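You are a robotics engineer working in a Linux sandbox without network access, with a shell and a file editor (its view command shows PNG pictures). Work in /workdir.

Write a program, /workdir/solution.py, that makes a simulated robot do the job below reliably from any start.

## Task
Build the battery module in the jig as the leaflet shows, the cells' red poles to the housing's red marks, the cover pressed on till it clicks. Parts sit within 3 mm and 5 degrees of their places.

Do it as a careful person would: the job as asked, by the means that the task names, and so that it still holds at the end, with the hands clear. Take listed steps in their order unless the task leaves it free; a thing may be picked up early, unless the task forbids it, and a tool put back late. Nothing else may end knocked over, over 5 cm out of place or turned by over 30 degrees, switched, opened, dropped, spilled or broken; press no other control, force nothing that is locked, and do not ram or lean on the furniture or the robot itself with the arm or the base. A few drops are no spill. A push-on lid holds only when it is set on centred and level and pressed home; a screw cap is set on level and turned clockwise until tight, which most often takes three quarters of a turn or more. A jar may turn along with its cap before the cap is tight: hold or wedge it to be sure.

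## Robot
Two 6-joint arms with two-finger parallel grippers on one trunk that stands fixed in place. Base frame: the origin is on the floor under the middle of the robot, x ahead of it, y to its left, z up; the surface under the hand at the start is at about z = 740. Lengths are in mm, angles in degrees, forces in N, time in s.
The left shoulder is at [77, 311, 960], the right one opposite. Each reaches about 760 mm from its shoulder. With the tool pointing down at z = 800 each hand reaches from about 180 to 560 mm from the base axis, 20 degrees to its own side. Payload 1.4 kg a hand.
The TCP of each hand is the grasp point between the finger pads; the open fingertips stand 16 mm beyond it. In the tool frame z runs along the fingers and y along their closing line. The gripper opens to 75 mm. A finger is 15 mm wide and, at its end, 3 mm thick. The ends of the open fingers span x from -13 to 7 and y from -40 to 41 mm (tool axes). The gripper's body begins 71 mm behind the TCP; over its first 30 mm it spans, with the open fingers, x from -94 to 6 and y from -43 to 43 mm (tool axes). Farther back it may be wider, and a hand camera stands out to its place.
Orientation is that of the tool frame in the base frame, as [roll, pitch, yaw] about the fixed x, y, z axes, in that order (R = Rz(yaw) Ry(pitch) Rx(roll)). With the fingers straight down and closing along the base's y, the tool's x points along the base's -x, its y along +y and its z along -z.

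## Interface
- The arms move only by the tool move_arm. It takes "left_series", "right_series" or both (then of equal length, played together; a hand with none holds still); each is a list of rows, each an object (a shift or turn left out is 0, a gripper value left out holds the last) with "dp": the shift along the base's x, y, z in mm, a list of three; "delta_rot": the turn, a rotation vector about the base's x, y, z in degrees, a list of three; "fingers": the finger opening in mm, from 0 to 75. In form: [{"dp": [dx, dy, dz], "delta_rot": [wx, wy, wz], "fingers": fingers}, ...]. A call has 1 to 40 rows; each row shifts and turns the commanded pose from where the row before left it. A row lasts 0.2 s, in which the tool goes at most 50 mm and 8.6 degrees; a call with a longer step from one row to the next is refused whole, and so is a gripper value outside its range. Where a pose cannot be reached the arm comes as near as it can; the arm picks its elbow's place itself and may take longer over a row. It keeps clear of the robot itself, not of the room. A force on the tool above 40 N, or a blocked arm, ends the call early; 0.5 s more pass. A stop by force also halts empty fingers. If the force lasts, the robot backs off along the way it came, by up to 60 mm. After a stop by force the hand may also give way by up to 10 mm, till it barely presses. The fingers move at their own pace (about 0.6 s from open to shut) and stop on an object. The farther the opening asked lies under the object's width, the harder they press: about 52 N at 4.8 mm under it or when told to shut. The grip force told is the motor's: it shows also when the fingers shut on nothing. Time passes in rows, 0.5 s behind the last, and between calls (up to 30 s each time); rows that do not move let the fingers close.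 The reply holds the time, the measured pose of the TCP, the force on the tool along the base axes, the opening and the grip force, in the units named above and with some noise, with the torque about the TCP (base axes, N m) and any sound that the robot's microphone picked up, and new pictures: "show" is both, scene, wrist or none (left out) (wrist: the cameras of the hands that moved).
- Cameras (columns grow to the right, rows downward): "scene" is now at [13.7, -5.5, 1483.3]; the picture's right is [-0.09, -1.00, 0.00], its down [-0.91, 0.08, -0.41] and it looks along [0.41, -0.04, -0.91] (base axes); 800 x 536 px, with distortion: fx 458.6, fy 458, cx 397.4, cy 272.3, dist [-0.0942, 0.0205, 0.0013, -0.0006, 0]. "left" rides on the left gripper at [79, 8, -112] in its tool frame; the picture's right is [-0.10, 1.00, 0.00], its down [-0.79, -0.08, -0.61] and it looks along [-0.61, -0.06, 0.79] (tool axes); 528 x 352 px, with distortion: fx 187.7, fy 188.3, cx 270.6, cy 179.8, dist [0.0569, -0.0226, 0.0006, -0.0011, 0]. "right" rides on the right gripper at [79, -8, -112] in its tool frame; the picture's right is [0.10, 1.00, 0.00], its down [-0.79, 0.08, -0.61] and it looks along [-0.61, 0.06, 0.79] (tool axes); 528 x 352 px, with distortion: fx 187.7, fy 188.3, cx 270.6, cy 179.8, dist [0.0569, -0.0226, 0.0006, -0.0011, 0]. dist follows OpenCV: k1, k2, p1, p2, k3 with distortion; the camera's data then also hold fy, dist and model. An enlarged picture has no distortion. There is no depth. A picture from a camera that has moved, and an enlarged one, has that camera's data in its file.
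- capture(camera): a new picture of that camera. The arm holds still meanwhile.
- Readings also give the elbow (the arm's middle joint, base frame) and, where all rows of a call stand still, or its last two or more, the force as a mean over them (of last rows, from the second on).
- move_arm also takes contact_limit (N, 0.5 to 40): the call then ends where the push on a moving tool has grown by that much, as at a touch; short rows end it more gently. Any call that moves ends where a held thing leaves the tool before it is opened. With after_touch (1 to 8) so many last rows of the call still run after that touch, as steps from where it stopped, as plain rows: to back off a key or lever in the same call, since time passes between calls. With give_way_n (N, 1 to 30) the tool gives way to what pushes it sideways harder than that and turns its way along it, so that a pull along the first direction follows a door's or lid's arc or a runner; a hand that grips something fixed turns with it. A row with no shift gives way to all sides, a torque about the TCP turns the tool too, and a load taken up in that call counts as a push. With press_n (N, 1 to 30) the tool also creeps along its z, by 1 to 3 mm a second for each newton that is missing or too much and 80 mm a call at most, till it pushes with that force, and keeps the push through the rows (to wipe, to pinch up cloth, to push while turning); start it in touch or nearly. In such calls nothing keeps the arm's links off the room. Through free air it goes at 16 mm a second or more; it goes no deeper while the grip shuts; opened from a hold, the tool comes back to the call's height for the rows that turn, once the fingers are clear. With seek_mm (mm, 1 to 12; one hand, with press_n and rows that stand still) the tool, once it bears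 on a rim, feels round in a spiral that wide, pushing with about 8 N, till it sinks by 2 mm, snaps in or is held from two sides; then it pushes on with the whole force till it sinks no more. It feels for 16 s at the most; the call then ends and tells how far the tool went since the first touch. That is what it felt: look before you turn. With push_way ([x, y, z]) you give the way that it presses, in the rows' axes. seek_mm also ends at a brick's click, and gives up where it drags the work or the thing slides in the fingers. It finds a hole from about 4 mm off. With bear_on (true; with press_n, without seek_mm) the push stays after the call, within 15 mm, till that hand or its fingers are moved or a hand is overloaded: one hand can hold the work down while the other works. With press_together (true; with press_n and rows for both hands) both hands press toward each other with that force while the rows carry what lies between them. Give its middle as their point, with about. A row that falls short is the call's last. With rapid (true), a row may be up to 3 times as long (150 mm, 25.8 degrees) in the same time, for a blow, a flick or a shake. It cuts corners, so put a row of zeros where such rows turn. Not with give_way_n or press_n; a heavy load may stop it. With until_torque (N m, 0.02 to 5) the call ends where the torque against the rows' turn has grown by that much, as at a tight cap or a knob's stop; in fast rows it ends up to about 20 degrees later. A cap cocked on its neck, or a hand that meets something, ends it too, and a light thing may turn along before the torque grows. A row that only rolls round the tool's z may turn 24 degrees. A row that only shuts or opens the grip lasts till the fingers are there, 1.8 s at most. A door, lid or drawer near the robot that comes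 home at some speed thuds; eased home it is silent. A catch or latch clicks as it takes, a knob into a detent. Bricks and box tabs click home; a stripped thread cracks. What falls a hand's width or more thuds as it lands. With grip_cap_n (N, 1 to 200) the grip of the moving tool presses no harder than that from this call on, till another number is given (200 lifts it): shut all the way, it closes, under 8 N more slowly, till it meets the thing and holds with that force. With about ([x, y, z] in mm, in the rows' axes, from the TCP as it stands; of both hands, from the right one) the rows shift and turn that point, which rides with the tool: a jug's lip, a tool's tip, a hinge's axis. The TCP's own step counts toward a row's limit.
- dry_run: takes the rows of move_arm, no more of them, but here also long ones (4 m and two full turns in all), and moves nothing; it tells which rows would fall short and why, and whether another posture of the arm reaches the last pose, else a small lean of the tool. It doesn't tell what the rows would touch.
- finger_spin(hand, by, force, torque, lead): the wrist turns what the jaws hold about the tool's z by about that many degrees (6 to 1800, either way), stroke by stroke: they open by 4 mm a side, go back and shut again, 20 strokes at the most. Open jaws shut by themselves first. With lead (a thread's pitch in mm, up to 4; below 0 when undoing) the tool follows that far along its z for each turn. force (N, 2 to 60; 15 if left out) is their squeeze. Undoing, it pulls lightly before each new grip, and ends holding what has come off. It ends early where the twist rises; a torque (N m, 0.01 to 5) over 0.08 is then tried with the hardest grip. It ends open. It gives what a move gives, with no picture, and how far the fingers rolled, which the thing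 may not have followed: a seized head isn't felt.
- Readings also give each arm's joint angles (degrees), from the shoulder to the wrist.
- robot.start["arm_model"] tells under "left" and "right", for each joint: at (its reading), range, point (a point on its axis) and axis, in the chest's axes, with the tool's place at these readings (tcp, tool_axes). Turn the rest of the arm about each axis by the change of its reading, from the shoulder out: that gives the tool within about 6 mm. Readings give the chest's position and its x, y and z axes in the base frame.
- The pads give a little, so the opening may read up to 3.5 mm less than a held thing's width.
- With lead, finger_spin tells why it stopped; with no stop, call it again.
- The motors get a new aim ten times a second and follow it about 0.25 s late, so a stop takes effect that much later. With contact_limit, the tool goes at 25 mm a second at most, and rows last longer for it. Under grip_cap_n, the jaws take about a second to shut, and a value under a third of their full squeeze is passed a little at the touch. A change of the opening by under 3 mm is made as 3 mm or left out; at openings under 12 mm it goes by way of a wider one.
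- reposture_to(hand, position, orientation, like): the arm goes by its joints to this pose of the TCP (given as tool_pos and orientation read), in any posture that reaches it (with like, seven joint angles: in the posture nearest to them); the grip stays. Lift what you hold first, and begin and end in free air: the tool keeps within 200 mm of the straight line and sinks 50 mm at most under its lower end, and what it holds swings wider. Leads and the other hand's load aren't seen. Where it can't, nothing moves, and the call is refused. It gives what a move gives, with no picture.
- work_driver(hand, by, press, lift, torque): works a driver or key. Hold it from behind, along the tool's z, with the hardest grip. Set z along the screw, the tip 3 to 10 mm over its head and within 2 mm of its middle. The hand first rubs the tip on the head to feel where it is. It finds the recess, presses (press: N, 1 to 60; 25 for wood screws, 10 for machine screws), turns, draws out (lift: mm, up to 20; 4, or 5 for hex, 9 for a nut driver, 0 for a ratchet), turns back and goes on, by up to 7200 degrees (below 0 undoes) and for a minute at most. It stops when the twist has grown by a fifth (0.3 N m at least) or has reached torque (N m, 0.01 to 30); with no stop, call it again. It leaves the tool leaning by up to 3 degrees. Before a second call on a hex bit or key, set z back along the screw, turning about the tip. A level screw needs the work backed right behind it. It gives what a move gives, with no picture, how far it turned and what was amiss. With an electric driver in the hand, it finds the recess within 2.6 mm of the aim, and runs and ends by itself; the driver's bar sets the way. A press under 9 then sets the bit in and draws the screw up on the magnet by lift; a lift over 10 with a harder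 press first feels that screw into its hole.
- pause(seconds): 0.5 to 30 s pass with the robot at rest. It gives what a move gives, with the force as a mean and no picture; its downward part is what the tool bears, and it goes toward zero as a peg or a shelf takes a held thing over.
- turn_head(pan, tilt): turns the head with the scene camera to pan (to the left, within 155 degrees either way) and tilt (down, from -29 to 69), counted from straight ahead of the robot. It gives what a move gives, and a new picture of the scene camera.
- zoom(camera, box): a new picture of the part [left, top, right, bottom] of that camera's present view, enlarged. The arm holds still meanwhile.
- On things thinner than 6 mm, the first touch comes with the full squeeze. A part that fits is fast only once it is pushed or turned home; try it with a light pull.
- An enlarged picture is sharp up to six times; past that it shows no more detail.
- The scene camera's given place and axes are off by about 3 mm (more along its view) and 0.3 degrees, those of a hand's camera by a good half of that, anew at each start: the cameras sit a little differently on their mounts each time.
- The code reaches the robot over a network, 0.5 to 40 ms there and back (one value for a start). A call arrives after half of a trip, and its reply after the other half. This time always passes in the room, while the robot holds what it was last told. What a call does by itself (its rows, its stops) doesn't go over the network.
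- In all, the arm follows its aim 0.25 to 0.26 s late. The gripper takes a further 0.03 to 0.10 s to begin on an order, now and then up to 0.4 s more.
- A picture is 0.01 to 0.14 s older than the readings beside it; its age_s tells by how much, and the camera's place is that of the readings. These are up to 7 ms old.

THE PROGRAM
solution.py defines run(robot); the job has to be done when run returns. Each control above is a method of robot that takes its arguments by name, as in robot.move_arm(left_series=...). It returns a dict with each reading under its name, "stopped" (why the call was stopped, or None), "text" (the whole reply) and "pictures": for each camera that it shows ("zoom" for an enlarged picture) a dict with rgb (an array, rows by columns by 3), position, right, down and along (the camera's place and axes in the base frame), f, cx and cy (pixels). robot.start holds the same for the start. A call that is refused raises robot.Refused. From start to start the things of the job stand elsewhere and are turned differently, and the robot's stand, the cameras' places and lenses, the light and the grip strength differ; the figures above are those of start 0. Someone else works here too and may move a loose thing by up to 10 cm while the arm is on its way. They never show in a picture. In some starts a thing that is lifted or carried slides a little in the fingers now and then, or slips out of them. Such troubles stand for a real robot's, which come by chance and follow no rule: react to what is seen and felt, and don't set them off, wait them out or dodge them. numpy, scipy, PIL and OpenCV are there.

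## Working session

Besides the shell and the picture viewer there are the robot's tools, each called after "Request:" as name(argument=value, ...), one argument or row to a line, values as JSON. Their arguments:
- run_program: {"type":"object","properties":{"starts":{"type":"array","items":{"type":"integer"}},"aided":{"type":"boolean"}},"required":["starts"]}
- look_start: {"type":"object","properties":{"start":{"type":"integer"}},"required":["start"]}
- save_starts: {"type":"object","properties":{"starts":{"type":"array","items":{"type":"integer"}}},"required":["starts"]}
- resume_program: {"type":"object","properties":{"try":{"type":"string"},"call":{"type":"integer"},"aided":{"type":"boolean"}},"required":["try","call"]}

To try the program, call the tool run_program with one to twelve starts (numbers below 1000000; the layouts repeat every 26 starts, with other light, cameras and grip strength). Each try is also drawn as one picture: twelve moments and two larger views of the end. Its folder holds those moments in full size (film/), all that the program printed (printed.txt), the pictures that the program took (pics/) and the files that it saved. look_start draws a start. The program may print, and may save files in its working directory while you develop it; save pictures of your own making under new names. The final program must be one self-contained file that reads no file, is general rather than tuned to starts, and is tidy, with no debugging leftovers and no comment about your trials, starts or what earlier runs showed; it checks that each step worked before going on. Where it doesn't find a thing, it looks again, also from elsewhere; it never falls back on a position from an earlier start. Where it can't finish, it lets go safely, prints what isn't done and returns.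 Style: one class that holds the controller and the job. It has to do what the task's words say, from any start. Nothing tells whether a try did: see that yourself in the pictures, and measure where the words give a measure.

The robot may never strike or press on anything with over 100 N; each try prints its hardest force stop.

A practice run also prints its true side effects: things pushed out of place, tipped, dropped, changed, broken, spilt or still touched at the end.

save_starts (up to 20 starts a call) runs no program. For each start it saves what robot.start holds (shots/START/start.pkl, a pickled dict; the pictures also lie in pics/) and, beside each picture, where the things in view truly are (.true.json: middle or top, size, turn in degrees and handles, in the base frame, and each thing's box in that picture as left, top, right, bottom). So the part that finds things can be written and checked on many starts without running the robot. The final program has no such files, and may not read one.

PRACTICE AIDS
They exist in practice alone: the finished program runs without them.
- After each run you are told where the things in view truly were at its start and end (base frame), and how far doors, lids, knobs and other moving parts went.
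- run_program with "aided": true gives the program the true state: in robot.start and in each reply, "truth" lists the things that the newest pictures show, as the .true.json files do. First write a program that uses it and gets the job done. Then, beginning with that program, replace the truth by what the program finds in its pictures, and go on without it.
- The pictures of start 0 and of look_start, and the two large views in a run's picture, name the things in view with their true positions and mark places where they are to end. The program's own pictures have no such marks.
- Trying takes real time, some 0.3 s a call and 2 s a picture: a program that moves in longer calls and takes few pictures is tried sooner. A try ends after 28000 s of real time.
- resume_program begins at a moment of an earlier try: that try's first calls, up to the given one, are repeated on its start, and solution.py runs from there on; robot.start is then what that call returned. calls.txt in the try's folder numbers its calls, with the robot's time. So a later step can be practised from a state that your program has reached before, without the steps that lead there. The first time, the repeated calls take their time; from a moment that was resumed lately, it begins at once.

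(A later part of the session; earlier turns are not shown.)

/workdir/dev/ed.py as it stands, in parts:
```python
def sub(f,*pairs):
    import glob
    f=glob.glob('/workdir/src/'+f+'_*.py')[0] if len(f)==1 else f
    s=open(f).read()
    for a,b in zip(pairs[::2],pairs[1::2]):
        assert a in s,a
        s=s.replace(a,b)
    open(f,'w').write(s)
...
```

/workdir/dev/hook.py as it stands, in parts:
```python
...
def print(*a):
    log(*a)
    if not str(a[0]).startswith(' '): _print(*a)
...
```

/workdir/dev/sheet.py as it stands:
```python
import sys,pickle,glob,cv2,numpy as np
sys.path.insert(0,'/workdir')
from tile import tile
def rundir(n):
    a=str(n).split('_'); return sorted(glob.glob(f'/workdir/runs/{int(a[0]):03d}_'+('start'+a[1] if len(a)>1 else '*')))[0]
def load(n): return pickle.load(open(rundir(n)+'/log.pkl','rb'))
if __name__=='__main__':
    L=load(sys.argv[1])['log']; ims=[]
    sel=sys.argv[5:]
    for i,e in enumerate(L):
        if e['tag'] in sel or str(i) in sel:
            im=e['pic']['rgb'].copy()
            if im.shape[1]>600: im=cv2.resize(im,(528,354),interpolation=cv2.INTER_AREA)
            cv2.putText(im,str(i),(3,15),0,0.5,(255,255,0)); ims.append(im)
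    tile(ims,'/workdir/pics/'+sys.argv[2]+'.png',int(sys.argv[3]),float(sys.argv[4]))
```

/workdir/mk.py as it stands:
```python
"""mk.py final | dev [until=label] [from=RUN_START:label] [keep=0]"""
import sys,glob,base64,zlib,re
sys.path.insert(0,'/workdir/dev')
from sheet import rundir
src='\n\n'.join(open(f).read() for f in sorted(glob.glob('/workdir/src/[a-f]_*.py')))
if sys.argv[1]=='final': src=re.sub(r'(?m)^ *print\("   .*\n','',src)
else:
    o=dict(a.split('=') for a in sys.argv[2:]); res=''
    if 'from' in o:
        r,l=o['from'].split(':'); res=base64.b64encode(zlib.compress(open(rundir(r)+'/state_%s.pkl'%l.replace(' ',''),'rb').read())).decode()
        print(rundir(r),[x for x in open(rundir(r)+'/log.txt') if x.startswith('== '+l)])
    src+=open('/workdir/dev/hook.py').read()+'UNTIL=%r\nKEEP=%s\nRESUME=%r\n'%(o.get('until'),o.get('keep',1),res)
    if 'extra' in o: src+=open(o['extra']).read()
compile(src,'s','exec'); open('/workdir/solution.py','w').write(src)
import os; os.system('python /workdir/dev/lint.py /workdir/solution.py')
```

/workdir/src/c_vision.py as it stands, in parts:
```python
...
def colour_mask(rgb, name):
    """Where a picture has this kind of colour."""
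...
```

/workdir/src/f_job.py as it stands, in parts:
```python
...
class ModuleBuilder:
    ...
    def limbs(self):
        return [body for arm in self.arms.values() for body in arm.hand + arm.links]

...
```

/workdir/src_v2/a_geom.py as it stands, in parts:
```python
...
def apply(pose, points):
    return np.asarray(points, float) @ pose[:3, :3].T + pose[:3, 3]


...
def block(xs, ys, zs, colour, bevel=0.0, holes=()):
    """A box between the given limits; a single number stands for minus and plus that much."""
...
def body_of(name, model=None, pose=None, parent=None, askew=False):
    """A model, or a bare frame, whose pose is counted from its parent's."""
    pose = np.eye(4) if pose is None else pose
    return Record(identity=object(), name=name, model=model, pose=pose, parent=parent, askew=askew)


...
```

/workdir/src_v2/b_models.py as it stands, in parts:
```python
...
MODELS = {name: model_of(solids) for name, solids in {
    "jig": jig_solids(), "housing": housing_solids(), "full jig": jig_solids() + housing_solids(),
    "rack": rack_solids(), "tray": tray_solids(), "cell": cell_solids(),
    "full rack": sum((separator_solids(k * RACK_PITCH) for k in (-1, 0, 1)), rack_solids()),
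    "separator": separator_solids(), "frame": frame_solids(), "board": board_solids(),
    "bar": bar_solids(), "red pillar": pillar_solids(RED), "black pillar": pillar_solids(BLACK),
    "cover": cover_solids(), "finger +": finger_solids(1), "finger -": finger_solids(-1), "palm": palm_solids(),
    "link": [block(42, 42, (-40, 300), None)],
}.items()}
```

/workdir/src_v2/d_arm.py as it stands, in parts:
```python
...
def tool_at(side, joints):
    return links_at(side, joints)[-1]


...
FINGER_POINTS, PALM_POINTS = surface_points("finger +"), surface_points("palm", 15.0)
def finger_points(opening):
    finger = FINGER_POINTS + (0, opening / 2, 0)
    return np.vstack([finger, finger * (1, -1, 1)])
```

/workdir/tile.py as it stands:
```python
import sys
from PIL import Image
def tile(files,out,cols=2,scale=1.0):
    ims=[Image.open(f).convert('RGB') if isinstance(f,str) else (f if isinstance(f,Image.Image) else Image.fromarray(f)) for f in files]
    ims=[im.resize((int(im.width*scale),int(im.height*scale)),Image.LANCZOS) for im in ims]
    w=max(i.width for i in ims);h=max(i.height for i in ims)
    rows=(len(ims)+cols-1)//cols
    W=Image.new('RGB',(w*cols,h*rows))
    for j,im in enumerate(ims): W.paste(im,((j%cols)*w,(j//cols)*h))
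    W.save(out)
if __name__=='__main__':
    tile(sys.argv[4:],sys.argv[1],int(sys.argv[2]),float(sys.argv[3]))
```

View /workdir/runs/044_start95/film.png

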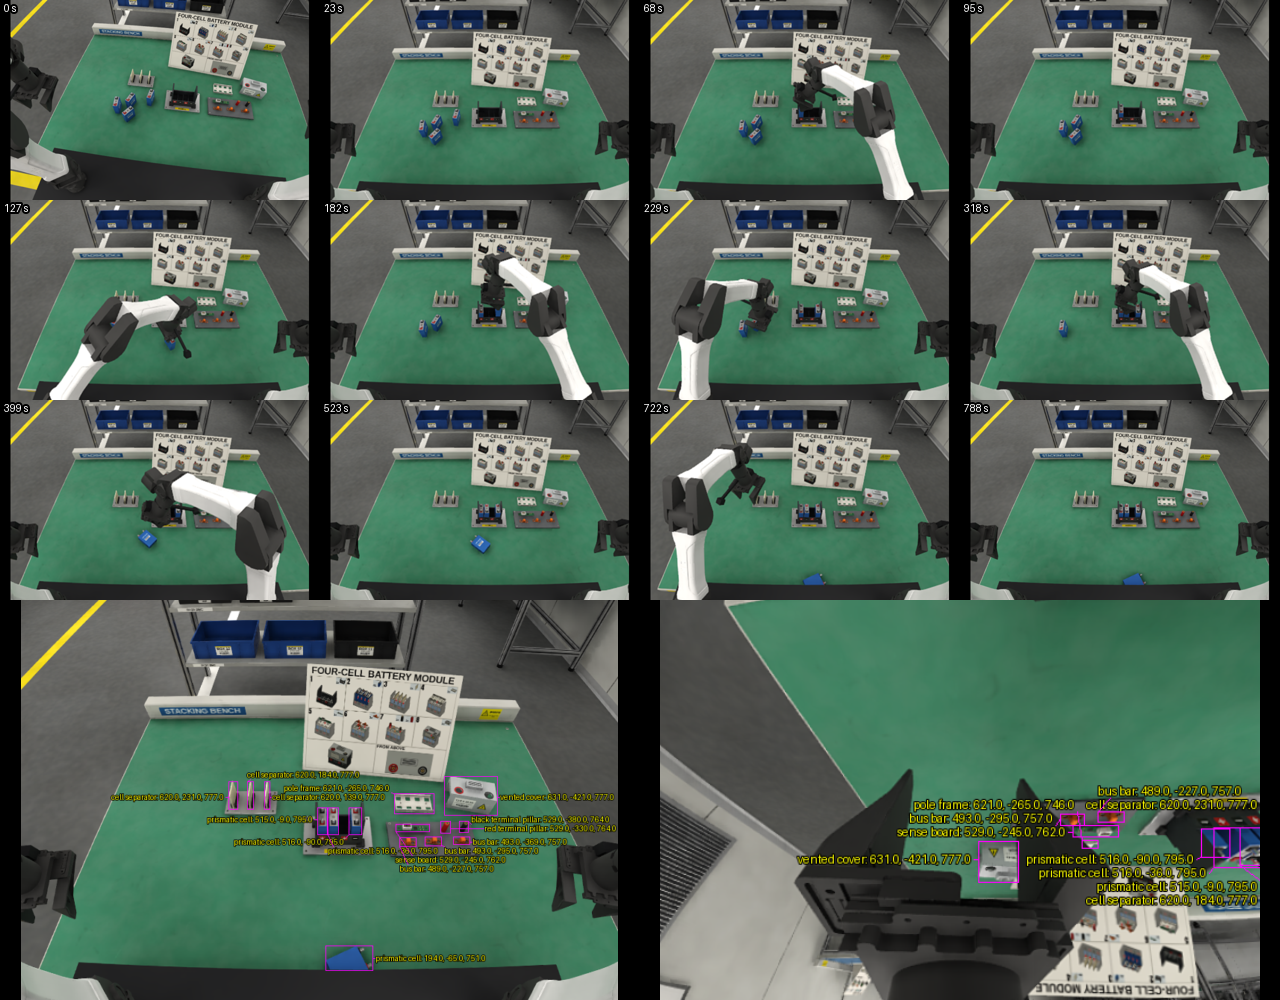

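View /workdir/runs/044_start93/film.png

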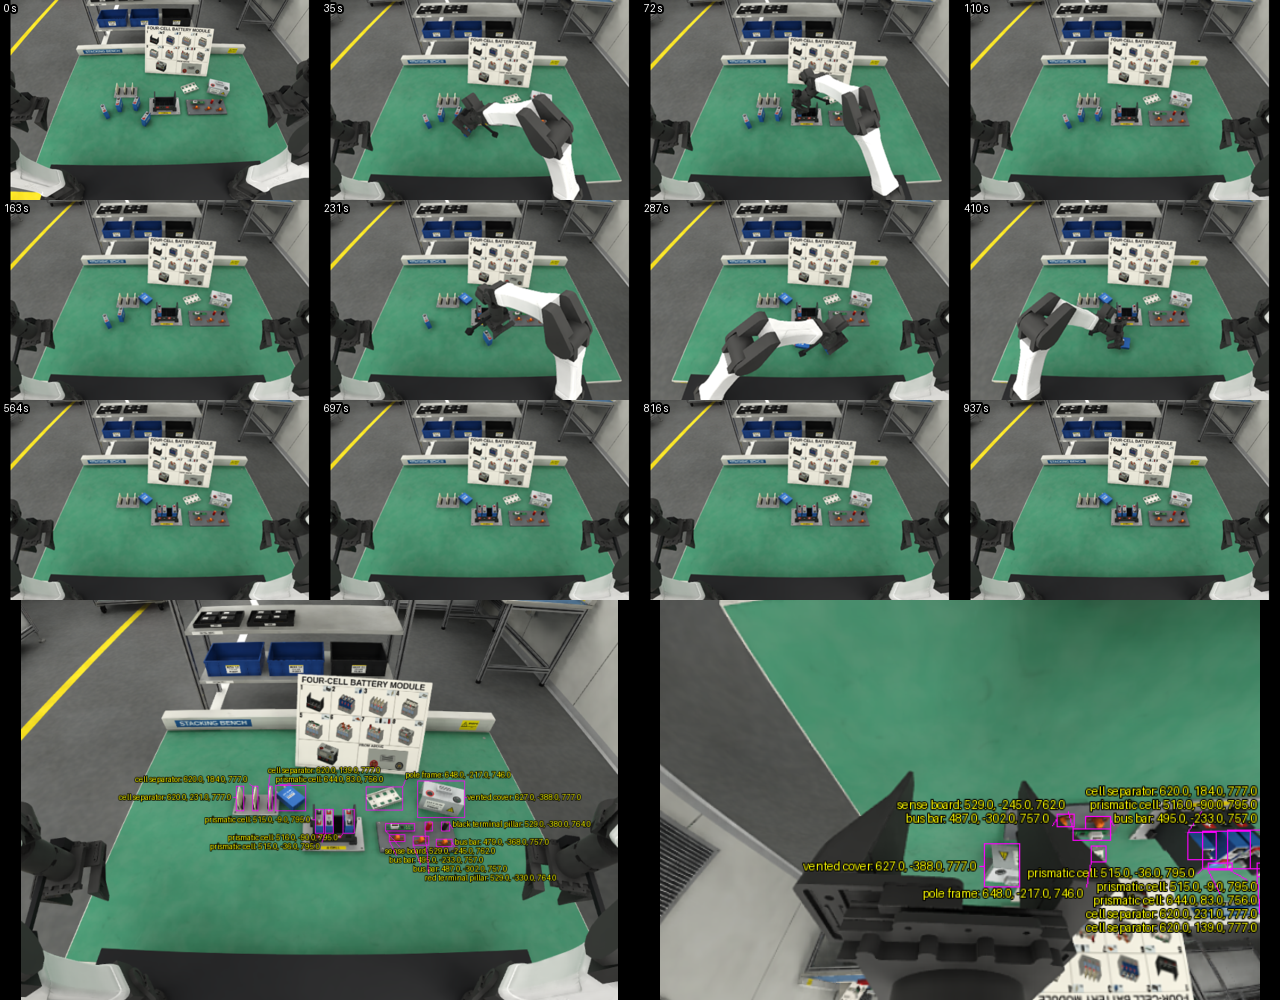

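```bash
cd /workdir && grep -n 'examine' runs/044_start95/log.txt | tail -12; grep -n 'examine' runs/041_start85/log.txt | tail -8; cat dev/t50.py; grep -n 'examine' runs/044_start93/log.txt | tail -22
```

```text
803:      examine cell scene [228. -44.] cell:0.66/133 0.38 [179.6 -25.9 751.   88.5  18.9  18.9] 3.1s
804:      examine cell scene [177. -53.] cell:0.66/133 0.38 [179.6 -25.9 751.   88.5  18.9  18.9] 3.0s
829:      examine cell scene [207. -66.] cell:0.66/133 0.38 [179.6 -25.9 751.   88.5  18.9  18.9] 2.4s
830:      examine cell scene [200. -34.] cell:0.66/133 0.38 [179.6 -25.9 751.   88.5  18.9  18.9] 2.8s
831:      examine cell scene [197. -95.] cell:0.66/133 0.38 [179.6 -25.9 751.   88.5  18.9  18.9] 2.8s
832:      examine cell scene [232. -85.] cell:0.65/132 0.38 [179.6 -25.9 751.   88.5  18.9  18.9] 2.7s
833:      examine cell scene [204. -65.] cell:0.66/133 0.38 [179.6 -25.9 751.   88.5  18.9  18.9] 2.9s
834:      examine cell scene [199. -32.] cell:0.66/133 0.38 [179.6 -25.9 751.   88.5  18.9  18.9] 2.7s
835:      examine cell scene [194. -94.] cell:0.66/133 0.38 [179.6 -25.9 751.   88.5  18.9  18.9] 2.6s
836:      examine cell scene [230. -84.] cell:0.66/133 0.38 [179.6 -25.9 751.   88.5  18.9  18.9] 2.8s
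837:      examine cell scene [228. -44.] cell:0.65/132 0.38 [179.6 -25.9 751.   88.5  18.9  18.9] 2.9s
838:      examine cell scene [177. -53.] cell:0.66/133 0.38 [179.6 -25.9 751.   88.5  18.9  18.9] 2.9s
1101:      examine cell scene [201.  68.] cell:0.36/77 0.26 [ 187.6   73.9  825.   -71.5 -165.2   -0. ] 3.0s
1102:      examine cell scene [191.  37.] cell:0.38/78 0.27 [ 187.    51.2  825.  -166.9  -67.3    0. ] 3.2s
1103:      examine cell scene [191.  97.] cell:0.38/77 0.28 [ 187.6   73.9  825.  -165.2   71.5    0. ] 3.1s
1104:      examine cell scene [232.  68.] cell:0.30/79 0.24 [192.9  71.1 825.  127.5 127.1   0. ] 3.0s
1107:      examine separator left [841.  -8.] sepa:0.00/0 0.00 [862.8 -23.4 740.    0.    0.  -88.9] 0.9s
1108:      examine separator left [864.  36.] sepa:0.73/33 0.71 [ 917.6   56.2  741.8   -1.3  126.7 -126.7] 1.1s
1109:      examine separator left [772.  -8.] sepa:0.70/19 0.67 [755.3   7.7 741.8 -69.9  68.3 -68.3] 0.9s
1110:      examine separator left [762.  48.] sepa:0.68/18 0.65 [760.9  26.2 740.    0.    0.  -88.4] 0.3s
from lib import *
for a in sys.argv[1:]:
    run,n=a.split(':'); b,what,args=replay(run,int(n)); b.park=lambda *a:None; b.refuted=[]
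    def outl(b=b):
        for x in (520,280): yield [b.zoom(b.head(), (x, y, BENCH_Z), 360) for y in (230, -230)]
    b.outlooks=outl; ex=b.examine; F=[]
    def e(*a):
        F.append(ex(*a)); return F[-1]
    b.examine=e; b.take_stock(); F.sort(key=lambda f:-f.score); G=[]
    for f in F:
        if all(np.linalg.norm(middle_of(f)-middle_of(g))>10 for g in G): G.append(f)
    print(a,*['%s %s %.2f(%.2f)'%(g.name[:4],middle_of(g).round(),g.score,support([g])) for g in G[:4]],sep='; ')
811:      examine cell left [630.  89.] cell:0.62/44 0.23 [ 586.3   72.2  767.1 -104.   -38.  -104. ] 2.3s
812:      examine cell left [679.  97.] cell:0.81/43 0.19 [612.6  57.7 751.  -84.5  36.5 -36.5] 2.3s
816:      examine cell right [598.  60.] cell:0.27/22 0.06 [546.8  -2.9 748.   -0.    0.  169.1] 2.7s
836:      examine cell scene [618.  74.] cell:0.93/107 0.38 [608.8  57.6 752.8  42.3  98.7 107.2] 2.7s
837:      examine cell scene [644. 105.] cell:0.92/107 0.38 [609.1  57.5 752.6  42.2  98.6 107.2] 2.6s
838:      examine cell scene [665.  72.] cell:0.93/105 0.38 [609.1  57.6 752.5  42.3  98.7 107.3] 2.5s
839:      examine cell scene [633.  41.] cell:0.30/98 0.18 [617.8  65.7 740.   -0.   -0.  137.7] 2.7s
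840:      examine cell scene [598. 106.] cell:0.93/104 0.38 [609.2  57.6 752.3  42.4  98.6 107.4] 2.7s
841:      examine cell scene [574.  75.] cell:0.46/90 0.34 [597.3  70.5 826.  -71.9 162.2   8.1] 2.8s
842:      examine cell scene [617.  75.] cell:0.92/107 0.38 [609.1  57.5 752.6  42.2  98.6 107.2] 2.7s
843:      examine cell scene [643. 106.] cell:0.93/103 0.38 [610.3  57.8 751.1  42.1  98.5 107.4] 2.7s
844:      examine cell scene [664.  73.] cell:0.93/104 0.38 [609.1  57.6 752.5  42.3  98.6 107.2] 2.6s
845:      examine cell scene [633.  41.] cell:0.32/98 0.19 [617.8  65.7 740.   -0.   -0.  137.7] 2.7s
846:      examine cell scene [597. 107.] cell:0.93/104 0.38 [609.9  57.8 751.5  42.2  98.5 107.4] 2.2s
847:      examine cell scene [573.  74.] cell:0.30/88 0.23 [ 598.8   72.   825.  -166.1  -69.4    0. ] 2.2s
848:      examine cell scene [611.  75.] cell:0.93/104 0.38 [609.1  57.6 752.4  42.3  98.6 107.2] 2.1s
849:      examine cell scene [612.  74.] cell:0.92/107 0.38 [609.1  57.5 752.6  42.2  98.6 107.3] 2.0s
852:      examine cell left [627.  96.] cell:0.82/45 0.20 [612.1  57.  751.  -84.6  36.3 -36.3] 2.1s
853:      examine cell left [675.  86.] cell:0.83/44 0.10 [611.9  57.1 751.   42.9  99.9  99.9] 2.2s
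854:      examine cell left [628.  88.] cell:0.80/45 0.10 [612.3  57.2 751.  -84.7  36.  -36. ] 2.3s
855:      examine cell left [677.  96.] cell:0.80/46 0.10 [612.1  57.3 751.  -84.7  36.  -36. ] 2.3s
859:      examine cell right [594.  51.] cell:0.26/30 0.06 [ 544.1   -0.9  748.    -0.     0.  -176.8] 2.8s
```

```bash
cd /workdir && cat dev/t48.py; ls dev | tr '\n' ' '; cat dev/ed.py; cat dev/rp.py 2>/dev/null | head -50
```

```text
from lib import *
def stock(run,n):
    b,what,args=replay(run,int(n)); b.park=lambda *a:None; b.refuted=[]
    def outl(b=b):
        for x in (520,280): yield [b.zoom(b.head(), (x, y, BENCH_Z), 360) for y in (230, -230)]
    b.outlooks=outl; b.take_stock(); return b
for a in sys.argv[1:]:
    run,n=a.split(':'); b=stock(run,n) if n.isdigit() else builder(run,n)
    for t in b.things:
        if not upright(world(t)):
            t0=time.time(); arm,tools=b.plan_stroke(t); print(a,t.name,middle_of(t).round(),len(b.ferry_grips(t)),'%.0fs'%(time.time()-t0),arm and (arm.side,[(apply(x,15*UP).round(),x[:3,2].round(2),round(b.room_for(arm,x,0,t),1)) for x in tools[::4]]))
arm7.pkl arm7_0.pkl arm7_3.pkl arm7_7.pkl arm8_0.pkl arm8_3.pkl base.py bundle.py cams.pkl drop.py drop3.py e1.py e2.py e3.py e4.py e5.py ed.py fr.py fz.py hook.py hook_v1.py lib.py lint.py meas.py mkdrop.py mkdrop2.py mock.py mv.py params.json plot.py pmodels.py r1.py refit.py s1.py s2.py sheet.py show.py sight.pkl sight.py sight2.py sight3.pkl st.py sv.py sv_22_0.pkl sv_22_2.pkl sv_23_1.pkl sv_23_10.pkl sv_23_11.pkl sv_23_3.pkl sv_23_4.pkl sv_23_5.pkl sv_23_6.pkl sv_23_7.pkl sv_23_8.pkl sv_23_9.pkl t.py t1.py t10.py t11.py t12.py t13.py t14.py t15.py t16.py t17.py t18.py t19.py t2.py t3.py t30.py t31.py t316.py t32.py t33.py t34.py t4.py t40.py t41.py t42.py t43.py t44.py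 t45.py t46.py t47.py t48.py t49.py t5.py t50.py t51.py t52.py t6.py t7.py t8.py t9.py trunk.py x_fric.py x_id.py x_osc.py x_press.py def sub(f,*pairs):
    import glob
    f=glob.glob('/workdir/src/'+f+'_*.py')[0] if len(f)==1 else f
    s=open(f).read()
    for a,b in zip(pairs[::2],pairs[1::2]):
        assert a in s,a
        s=s.replace(a,b)
    open(f,'w').write(s)
def between(f,a,b,new):
    import glob
    f=glob.glob('/workdir/src/'+f+'_*.py')[0] if len(f)==1 else f
    s=open(f).read(); i=s.index(a); j=s.index(b,i+1) if b else len(s)
    open(f,'w').write(s[:i]+new+s[j:])
```

```bash
cd /workdir && cat dev/trunk.py | head -30; cat dev/lib.py; cat > dev/t53.py <<'E'
from lib import *
import json
for r in ('044_start95','044_start93','041_start85','045_start69','045_start70','045_start71','045_start106'):
    j=json.load(open(f'/workdir/runs/{r}/pics/003_scene.json')); im=cv2.imread(f'/workdir/runs/{r}/pics/003_scene.png')[...,::-1].astype(float)
    g=colour_mask(im,'green'); K=np.array([[j['f'],0,j['cx']],[0,j['fy'],j['cy']],[0,0,1]]); R=np.array([j['right'],j['down'],j['along']]).T; out=[]
    for u in (150,250,330,470,550,650):
        v=np.flatnonzero(g[:,u]).max()+1
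        p=cv2.undistortPoints(np.array([[[u,v]]],float),K,np.array(j['dist']))[0,0]; d=R@np.r_[p,1]; e=np.array(j['position'])
        out.append((e+d*(960-e[2])/d[2])[:2].round())
    print(r,np.round(j['position']),*out)
E
cd dev && python t53.py
```

```text
def run(robot):
    b=ModuleBuilder(robot); b.park(*b.arms.values()); rng=np.random.default_rng(0); out=[]
    arm=b.arms['right']; b.travel(arm,tool_pose((380,-120,930),30,15)); b.follow(arm,[arm.read],5)
    q0=joints_of('right',arm.aim)
    while len(out)<500:
        q=rng.uniform([25,-10,50,-60,-80,-113],[90,70,145,99,80,113]); p=tool_at('right',q)
        if not(750<p[2,3]<960 and p[2,2]<-0.4 and p[0,3]>150): continue
        ps=[arm.aim]+[tool_at('right',j) for j in np.linspace(q0,q,7)[1:]]
        st=[difference(g,a) for a,g in zip(ps,ps[1:])]
        try: t=robot.dry_run(right_series=[{"dp":s[:3].tolist(),"delta_rot":s[3:].tolist()} for s in st])['text']
        except robot.Refused as e: t='REF '+str(e)
        out.append((q,t))
    pickle.dump(out,open('trunk.pkl','wb'))
    for q,t in out[:3]: print('x',q,t[:300])
import sys,pickle,json,os,time,glob
sys.path.insert(0,'/workdir/dev'); sys.path.insert(0,'/workdir')
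for f in sorted(glob.glob('/workdir/src/[a-e]_*.py')): exec(compile(open(f).read(),f,'exec'))
from sheet import load,rundir
from tile import tile
np.set_printoptions(precision=2,suppress=True,linewidth=200)
def draw(s,scale=1):
    im=cv2.resize(np.clip(s.view.rgb,0,255).astype(np.uint8),None,fx=scale,fy=scale,interpolation=cv2.INTER_CUBIC)
    p,g=misfit(s); px=(project(s.view,p)+.5)*scale-.5
    for (u,v),ok in zip(px,np.abs(g)<4*s.noise): cv2.circle(im,(int(u*16),int(v*16)),16,(0,255,255) if ok else (255,0,255),-1,cv2.LINE_AA,4)
    return im
def redraw(v,b,sc,scale=1):
    s=sample_edges(v,b,sc); match_edges(s,3); return draw(s,scale)
def pic(run,n):
    f=glob.glob(rundir(run)+'/pics/%03d_*.png'%n)[0]; j=json.load(open(f[:-3]+'json')); j=j.get('camera',j) if isinstance(j.get('camera'),dict) else j
    return dict(j,rgb=cv2.imread(f)[...,::-1])
def hview(run,n):
    p=pic(run,n); return view_of(p,body_of("scene",None,camera_pose(p)),880)
class _U(pickle.Unpickler):
    def persistent_load(s,k): return MODELS[k]
def fit(run,n):
    vs,b,sc,u=_U(open(rundir(run)+'/v/%d.pkl'%n,'rb')).load()
    for v in vs: v.rgb=cv2.imdecode(v.rgb,1).astype(np.float32)
    for v in vs: v.vivid=vivid(v.rgb); v.scale=v.f/(880 if v.camera.name=='scene' else 170)
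    for v in vs: v.mat=widened(~widened(~colour_mask(v.rgb, "green"), 3), 25) | (v.camera.name == "scene")
    return vs,b,sc,u
def state(run,l): return _U(open(rundir(run)+'/state_%s.pkl'%l,'rb')).load()
# ---- replay of saved calls (new hook)
_f='/workdir/src/f_job.py'; exec(compile(open(_f).read(),_f,'exec'))
import io
class Mock:
    Refused=KeyError
    def __init__(s,pics): s.pics=list(pics); s.used=[]
    def dry_run(s,**k): return {'text':''}
    def zoom(s,camera,box):
        c=[p for p in s.pics if p['kw']['camera']==camera]
        p=min(c,key=lambda p:np.abs(np.array(p['kw']['box'])-box).sum()); s.used.append(p)
        return {'pictures':{'zoom':{**p,'rgb':cv2.imdecode(p['rgb'],1)}}}
def replay(run,n):
    what,before,pics=pickle.load(open(rundir(run)+'/v/%d.pkl'%n,'rb'))
    d,args=_U(io.BytesIO(before)).load(); b=ModuleBuilder.__new__(ModuleBuilder); b.used_grips=[]; b.refuted=[]; vars(b).update(d); b.robot=Mock(pics)
    for t in b.things: t.askew=getattr(t,'askew',False)
    return b,what,args
def builder(run,label):
    b=ModuleBuilder.__new__(ModuleBuilder); b.used_grips=[]; b.refuted=[]; vars(b).update(state(run,label)); b.robot=Mock([])
    for t in b.things: t.askew=getattr(t,'askew',False)
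    return b
_refine0=refine; LAST=[None]
def refine(*a):
    LAST[0]=_refine0(*a); return LAST[0]
def sup(b): return '%s:%.2f/%d'%(b.name[:4].strip()+('*' if b.parent and b.parent.name=='tool' else ''),support([b]),b.shown.sum())
044_start95 [  29.    0. 1500.] [144. 275.] [145. 161.] [144.  73.] [143. -79.] [ 143. -166.] [ 142. -280.]
044_start93 [  29.    0. 1500.] [137. 310.] [138. 181.] [138.  82.] [136. -88.] [ 137. -188.] [ 137. -317.]Traceback (most recent call last):
  File "/workdir/dev/t53.py", line 4, in <module>
    j=json.load(open(f'/workdir/runs/{r}/pics/003_scene.json')); im=cv2.imread(f'/workdir/runs/{r}/pics/003_scene.png')[...,::-1].astype(float)
                ~~~~^^^^^^^^^^^^^^^^^^^^^^^^^^^^^^^^^^^^^^^^^^
FileNotFoundError: [Errno 2] No such file or directory: '/workdir/runs/041_start85/pics/003_scene.json'
```

```bash
cd /workdir && cat > dev/t54.py <<'E'
from lib import *
ims=[]
for run,n in (('44_95',205),('41_85',None)):
    if n is None:
        n=[int(l.split()[0][1:]) for l in open(rundir(run)+'/log.txt') if 'stock' in l][-1]; print(n)
    what,before,pics=pickle.load(open(rundir(run)+'/v/%d.pkl'%n,'rb'))
    c=[p for p in pics if p['kw']['camera']=='scene']
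    p=max(c,key=lambda p:p['kw']['box'][1]); ims.append(cv2.resize(cv2.imdecode(p['rgb'],1)[...,::-1],None,fx=.7,fy=.7))
cv2.imwrite('/tmp/a.png',np.hstack(ims))
E
cd dev && python t54.py; sed -i "s/'041_start85',//" t53.py; python t53.py
```

```text
223
044_start95 [  29.    0. 1500.] [144. 275.] [145. 161.] [144.  73.] [143. -79.] [ 143. -166.] [ 142. -280.]
044_start93 [  29.    0. 1500.] [137. 310.] [138. 181.] [138.  82.] [136. -88.] [ 137. -188.] [ 137. -317.]
045_start69 [  29.   -0. 1500.] [136. 354.] [136. 206.] [136.  93.] [ 137. -101.] [ 136. -214.] [ 123. -359.]
045_start70 [  29.   -0. 1500.] [137. 310.] [138. 181.] [139.  82.] [138. -89.] [ 140. -189.] [ 140. -319.]
045_start71 [  29.   -0. 1499.] [146. 301.] [145. 176.] [145.  80.] [143. -86.] [ 143. -183.] [ 142. -308.]
045_start106 [  30.   -0. 1498.] [124. 366.] [147. 218.] [146.  98.] [ 144. -106.] [ 144. -226.] [ 119. -375.]
```

View /tmp/a.png

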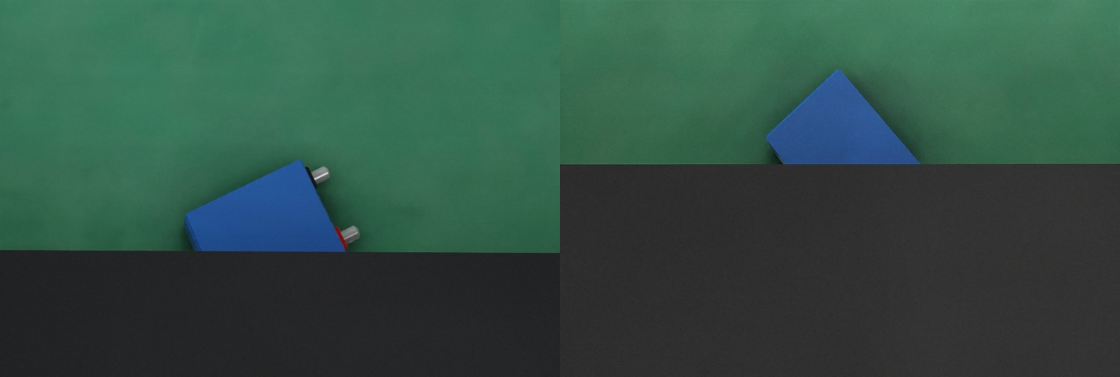

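```bash
cd /workdir && cp -r src src_v3 && cd dev && python - <<'E'
from ed import *
sub('b','''    "link": [block(42, 42, (-40, 300), None)],''','''    "link": [block(42, 42, (-40, 300), None)], "chest": [block(144, 330, (900, 960), None)],''')
sub('f','''        return [body for arm in self.arms.values() for body in arm.hand + arm.links]''','''        return sum((arm.hand + arm.links for arm in self.arms.values()), [body_of("chest", MODELS["chest"])])''')
E
python t50.py 44_95:205 41_85:223; python t48.py 44_95:205 41_85:223; grep -n 'INJECTED 17' -A12 ../runs/044_start95/log.txt | cut -c1-150; grep -n 'INJECTED' -A10 ../runs/041_start85/log.txt | tail -11 | cut -c1-150; grep '^==' ../runs/041_start85/log.txt
```

```text
44_95:205; cell [197. -65. 751.] 0.82(0.91)
41_85:223; cell [182.  58. 751.] 0.81(0.91); sepa [615. 138. 784.] 0.23(0.39)
44_95:205 cell [197. -65. 751.] 13 36s ('left', [(array([214.,  -1., 752.]), array([ 0.13, -0.22, -0.97]), np.float64(14.8)), (array([200., -54., 752.]), array([ 0.13, -0.22, -0.97]), np.float64(14.8))])
41_85:223 cell [182.  58. 751.] 15 36s ('left', [(array([246.,  75., 752.]), array([ 0.13, -0.22, -0.97]), np.float64(14.8)), (array([193.,  61., 752.]), array([ 0.13, -0.22, -0.97]), np.float64(14.8))])
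753:   INJECTED 17 21 [448.8 -63.4 946.8]
754-     c693 _s follow r 2 [447.7 -63.2 946.6] F [-5.4 -2.1 -2.1] w 0.0 38.5 
755-cell 3: the cell slipped out of the fingers
756-     c694 _s follow r 1 [448.2 -64.7 945.5] F [4.3 2.4 2.5] w 0.0 38.2 
757-     c695 _s set_fingers r 2 [448.8 -64.8 945.4] F [3.5 2.1 0.7] w 6.1 0.2 
758-     c696 _s follow r 6 [450.6 -63.7 965.7] F [-8.2 -4.1 -2.8] w 6.1 0.1 
759-     c697 _s follow r 3 [453.2 -63.3 984.9] F [-6.9 -2.7 -3.6] w 59.8 0.0 
760-     c698 _s follow r 26 [ 244.  -472.   915.1] F [-3.3  2.7 -2.3] w 74.9 0.0 
761-      examine cell scene [207. -66.] cell:0.66/133 0.38 [179.6 -25.9 751.   88.5  18.9  18.9] 3.0s
762-      examine cell scene [200. -34.] cell:0.66/133 0.38 [179.6 -25.9 751.   88.5  18.9  18.9] 3.1s
763-      examine cell scene [197. -95.] cell:0.66/133 0.38 [179.6 -25.9 751.   88.5  18.9  18.9] 2.9s
764-      examine cell scene [232. -85.] cell:0.66/133 0.38 [179.6 -25.9 751.   88.5  18.9  18.9] 3.2s
765-      examine cell scene [204. -65.] cell:0.66/133 0.38 [179.6 -25.9 751.   88.5  18.9  18.9] 3.1s
131:   INJECTED 7 33 [506.2 126.4 900. ]
132-     c133 _s follow l 2 [505.4 126.  900.9] F [ 5.6 -2.3 -0.6] w 0.0 40.3 
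133-cell 1: the cell slipped out of the fingers
134-     c134 _s follow l 1 [505.5 126.7 900. ] F [ 1.6 -0.3  1. ] w 0.0 41.0 
135-     c135 _s set_fingers l 2 [505.9 126.4 900.1] F [-7.4  1.1 -1.9] w 6.0 0.0 
136-     c136 _s follow l 6 [508.1 125.2 919.8] F [-7.5  3.6 -2.6] w 6.0 0.0 
137-     c137 _s follow l 3 [509.6 123.8 935.9] F [ 8.9 -3.5  0.4] w 60.0 0.0 
138-     c138 _s follow l 36 [242.3 466.1 916.7] F [-0.8 -1.4  1.5] w 75.0 0.1 
139-      examine cell scene [445. 136.] cell:0.80/102 0.68 [457.8 117.5 751.  -89.9  -5.9   5.9] 3.2s
140-      examine cell scene [439. 167.] cell:0.80/101 0.68 [457.9 117.4 751.  -89.9  -5.9   5.9] 3.2s
141-      examine cell scene [474. 160.] cell:0.79/101 0.67 [457.9 117.4 751.  -89.9  -5.9   5.9] 3.4s
== cell 1 call 6 t 5
== cell 4 call 452 t 1407
== cell 2 call 764 t 2426
== cell 3 call 1022 t 2933
```

```bash
cd /workdir && python mk.py dev "from=44_95:cell 3" "until=separator 1"
```

```text
/workdir/runs/044_start95 ['== cell 3 call 398 t 692\n']
```

Request:
resume_program(
  try="044_start95",
  call=698,
  aided=true,
)

```text
start 95: the program ran to its end; ended at 892 s after 198 calls; force stops 0; side effects: none; picture: runs/046_start95/film.png
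truly, at the start (base frame, mm): prismatic cell middle [428.0, 265.0, 783.0], turned -86.0 degrees; prismatic cell middle [387.0, 199.0, 783.0], turned -127.0 degrees; prismatic cell middle [461.0, 204.0, 783.0], turned -112.0 degrees; prismatic cell middle [493.0, 112.0, 783.0], turned -100.0 degrees; cell separator middle [620.0, 231.0, 777.0], turned -90.0 degrees; cell separator middle [620.0, 184.0, 777.0], turned -90.0 degrees; cell separator middle [620.0, 139.0, 777.0], turned -90.0 degrees; pole frame middle [621.0, -265.0, 746.0], turned -92.0 degrees; sense board middle [529.0, -245.0, 762.0], turned -90.0 degrees; bus bar middle [489.0, -227.0, 757.0], turned -94.0 degrees; bus bar middle [493.0, -295.0, 757.0], turned -97.0 degrees; bus bar middle [493.0, -369.0, 757.0], turned -92.0 degrees; red terminal pillar middle [529.0, -330.0, 764.0], turned -90.0 degrees; black terminal pillar middle [529.0, -380.0, 764.0], turned -90.0 degrees; vented cover middle [631.0, -421.0, 777.0], turned -102.0 degrees
truly, at the end (base frame, mm): prismatic cell middle [193.0, -64.0, 751.0], turned 114.0 degrees; prismatic cell middle [516.0, -90.0, 795.0], turned 90.0 degrees; prismatic cell middle [516.0, -36.0, 795.0], turned 90.0 degrees; prismatic cell middle [515.0, -9.0, 795.0], turned -90.0 degrees; cell separator middle [620.0, 231.0, 777.0], turned -90.0 degrees; cell separator middle [620.0, 184.0, 777.0], turned -90.0 degrees; cell separator middle [620.0, 139.0, 777.0], turned -90.0 degrees; pole frame middle [621.0, -265.0, 746.0], turned -92.0 degrees; sense board middle [529.0, -245.0, 762.0], turned -90.0 degrees; bus bar middle [489.0, -227.0, 757.0], turned -94.0 degrees; bus bar middle [493.0, -295.0, 757.0], turned -97.0 degrees; bus bar middle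 [493.0, -369.0, 757.0], turned -92.0 degrees; red terminal pillar middle [529.0, -330.0, 764.0], turned -90.0 degrees; black terminal pillar middle [529.0, -380.0, 764.0], turned -90.0 degrees; vented cover middle [631.0, -421.0, 777.0], turned -102.0 degrees
cell 3: the right arm fell short
cell 3: the right arm fell short
cell 3: the right arm fell short
cell 3: the right arm fell short
cell 3: the right arm fell short
cell 3: the right arm fell short
Not done: cell 3, separator 1, separator 2, separator 3, frame, board, bar 1, bar 3, bar 2, red pillar, black pillar, cover
```

```bash
cd /workdir && grep -v 'has \|examine' runs/046_start95/log.txt | cut -c1-330 | head -42
```

```text
     c399 do_step build r 1 [ 244.  -472.2  915.1] F [-3.2  2.2 -0.5] w 74.9 0.1 
== cell 3 call 399 t 596
      #1 choose [429.9 262.6 740.    0.1  -0.    3.4] left merit 14.8 q [ 5.9 28.5 98.  38.7 -2.5  9. ] FERRY [366.5  -5.8 740.    0.    0.    0. ] 1.0s
     c402 follow travel r 28 [  48.4 -798.5  958.6] F [-0.4  4.1 -0.6] w 74.9 0.1  right hand out of reach, approached as far as the arm can: row 22 (row 22: joint 4 at its end (1 is at the shoulder); short by 10.0 mm and 2.0 degrees)
cell 3: the right arm fell short
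     c403 follow draw_back r 1 [  47.6 -791.1  956.8] F [-0.8  8.  -2.1] w 74.9 0.0 
     c404 set_fingers draw_back r 2 [  47.6 -791.1  956.8] F [-0.6  6.6 -1.7] w 74.9 0.1 
     c405 follow draw_back r 11 [  47.3 -798.2  962.4] F [ 0.3 -1.8  0.7] w 74.9 0.2  right hand out of reach, approached as far as the arm can: row 8 (row 8: joint 4 at its end (1 is at the shoulder); short by 5.0 mm and 0.0 degrees)
cell 3: the right arm fell short
     c406 follow draw_back r 1 [  47.3 -798.2  962.3] F [ 0.  -2.8  0.7] w 74.9 0.1 
     c407 set_fingers draw_back r 2 [  47.3 -798.2  962.3] F [ 0.1 -1.9 -0.1] w 74.9 0.1 
     c408 follow draw_back r 11 [  48.  -797.2  966.2] F [-0.8 -2.3 -0.3] w 74.9 0.0  right hand out of reach, approached as far as the arm can: row 8 (row 8: joint 4 at its end (1 is at the shoulder); short by 5.0 mm and 0.0 degrees)
cell 3: the right arm fell short
     c409 follow draw_back r 1 [  47.  -786.3  964.6] F [ 0.6 -8.1  0.6] w 74.9 0.1 
     c410 set_fingers draw_back r 2 [  47.  -786.2  964.7] F [-0.1 -7.2  1. ] w 74.9 0.0 
     c411 follow draw_back r 11 [  46.5 -794.1  975.4] F [-0.4  6.5 -1.4] w 74.9 0.0  right hand out of reach, approached as far as the arm can: row 8 (row 8: joint 4 at its end (1 is at the shoulder); short by 5.0 mm and 0.0 degrees)
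     c412 follow glide r 25 [  45.7 -780.2  990.5] F [  0.3 -11.6   3.1] w 74.9 0.0 
     c413 follow travel r 40 [ 239.5 -458.7  916.4] F [ 3.8 -3.9  0.6] w 74.9 0.1 
      #2 stock 18 pictures
      #3 choose [179.6 -25.9 751.   88.6  18.9  18.9] NO GRIP
     c445 follow travel r 22 [ 240.5 -110.4  795.3] F [-0.2  1.1  1.9] w 0.0 36.2 
      #4 d12  cell:0.87/179  | tool[ 0.1 -2.4  2.6 -0.4  0.9 -0.5]  
     c448 follow nudge r 6 [ 244.1 -103.7  780.2] F [-0.4 -2.2  2.6] w 0.0 35.4 
      #5 d5  cell:0.85/196  | tool[ 2.1  0.7 -0.3  0.3 -0.2 -0.4]  
     c451 follow nudge r 3 [ 240.5 -104.2  775.4] F [ 0.4 -0.7  2.9] w 0.0 36.5 
      #6 d5  cell:0.86/198  |  
     c454 follow nudge r 1 [ 238.5 -105.5  772.6] F [-0.1 -0.4  2.2] w 0.0 36.3 
      #7 d5  cell:0.87/189  | tool[ 0.1  0.8  0.2  0.1 -0.  -0.1]  
     c457 follow nudge r 1 [ 238.  -105.9  771.2] F [-1.4 -3.   1.6] w 0.0 36.5 
     c458 follow nudge r 1 [ 238.3 -105.4  769.7] F [ 1.4 -0.4  2.7] w 0.0 35.8 
     c459 follow nudge r 1 [ 239.3 -105.5  769.3] F [-1.6 -2.8  0.8] w 0.0 35.8 
     c460 follow nudge r 1 [ 239.  -105.6  769.1] F [ 0.  -0.3  2.9] w 0.0 36.7 
     c461 follow nudge r 2 [ 238.2 -103.6  768.3] F [-1.5 -3.3  2.6] w 0.0 36.1 
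     c462 follow nudge r 3 [232.6 -99.2 768.4] F [ 0.5 -1.5  0.3] w 0.0 36.3 
     c463 follow nudge r 2 [229.2 -96.2 768.5] F [-0.6 -2.3  0.3] w 0.0 36.8 
     c464 follow nudge r 2 [228.1 -95.3 768.7] F [-0.8 -1.5  0.5] w 0.0 36.3 
     c465 follow nudge r 3 [227.9 -95.1 768.8] F [ 0.  -2.7  0.5] w 0.0 36.0 
     c466 follow nudge r 4 [227.9 -95.1 768.8] F [-0.1 -3.  -0.3] w 0.0 36.0 
     c467 follow nudge r 5 [227.9 -95.1 768.8] F [ 0.2 -2.8  0.2] w 0.0 36.5 
     c468 follow nudge r 6 [227.9 -95.1 768.9] F [-0.2 -2.2  0.3] w 0.0 35.5  right hand out of reach, approached as far as the arm can: row 5 (row 5: the arm would meet the robot's body; short by 3.0 mm and 0.0 degrees)
cell 3: the right arm fell short
     c469 follow free_hands r 7 [253.  -94.2 778.9] F [-3.4 -1.9  2.2] w 0.0 36.8 
```

```bash
cd /workdir && f=$(ls runs/*/trunk.pkl | tail -1); echo $f; cat > dev/t55.py <<E
from lib import *
D=pickle.load(open('/workdir/$f','rb'))
import re
rows=[]
for q,t in D:
    if t.startswith('REF'): continue
    p=tool_at('right',q); hit="robot's body" in t
    pal=apply(p,PALM_POINTS); fin=apply(p,finger_points(75))
    rows.append((hit,pal[:,0].min(),fin[:,0].min(),*pal[pal[:,0].argmin()][1:],q[0]))
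R=np.array(rows); print(len(R),R[:,0].sum())
for lo in range(60,260,15):
    m=(R[:,1]>=lo)&(R[:,1]<lo+15); print(lo,m.sum(),int(R[m,0].sum()),'free z:',np.sort(R[m&(R[:,0]==0),4]).round()[[0,-1]] if (m&(R[:,0]==0)).any() else '','hit z',np.sort(R[m&(R[:,0]==1),4]).round()[[0,-1]] if (m&(R[:,0]==1)).any() else '')
m=R[:,1]>200
print(R[m&(R[:,0]==1)].round()); print(R[m&(R[:,0]==0)&(R[:,2]<180)].round())
E
cd dev && python t55.py
```

```text
runs/035_start0/trunk.pkl
500 147.0
60 22 18 free z: [868. 980.] hit z [785. 981.]
75 16 7 free z: [ 920. 1037.] hit z [810. 980.]
90 24 15 free z: [ 863. 1097.] hit z [ 756. 1003.]
105 32 16 free z: [ 879. 1058.] hit z [ 800. 1005.]
120 27 11 free z: [ 757. 1055.] hit z [ 823. 1010.]
135 32 14 free z: [ 888. 1117.] hit z [781. 980.]
150 31 8 free z: [ 808. 1086.] hit z [ 813. 1014.]
165 33 5 free z: [ 824. 1046.] hit z [809. 964.]
180 26 3 free z: [ 786. 1021.] hit z [854. 974.]
195 18 1 free z: [ 786. 1069.] hit z [924. 924.]
210 24 0 free z: [ 724. 1089.] hit z 
225 25 0 free z: [ 816. 1068.] hit z 
240 23 0 free z: [ 792. 1093.] hit z 
255 19 0 free z: [ 788. 1027.] hit z 
[[   1.  207.  143. -116.  924.   45.]]
[[   0.  209.  159. -111.  979.   29.]
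 [   0.  225.  177.  -94.  887.   32.]
 [   0.  219.  173.  -86.  967.   30.]
 [   0.  235.  172.  -22.  876.   39.]]
```

```bash
cd /workdir/dev && cat > t55.py <<E
from lib import *
D=pickle.load(open('/workdir/runs/035_start0/trunk.pkl','rb'))
D=[(q,"robot's body" in t) for q,t in D if not t.startswith('REF') and ("robot's body" in t or 'joint' not in t)]
H=np.array([h for q,h in D]); print(len(H),H.sum())
P=np.array([apply(tool_at('right',q),np.vstack([PALM_POINTS,finger_points(75)])) for q,h in D])
best=[]
for a,b in product(range(0,130,20),range(0,130,20)):
    d=np.linalg.norm(np.maximum(np.abs(P[...,:2])-(a,b),0),axis=2).min(1)
    e,t=min((((d<t)!=H).sum(),t) for t in range(0,260,4)); best.append((e,a,b,t,d[H].max().round(),d[~H].min().round()))
for x in sorted(best)[:6]+[best[0]]: print(*x)
E
python t55.py
```

```text
500 147
88 60 100 88 155.0 0.0
88 80 100 68 146.0 0.0
88 120 120 28 101.0 0.0
89 100 100 48 128.0 0.0
90 40 100 108 170.0 0.0
90 100 120 44 118.0 0.0
94 0 0 148 269.0 8.0
```

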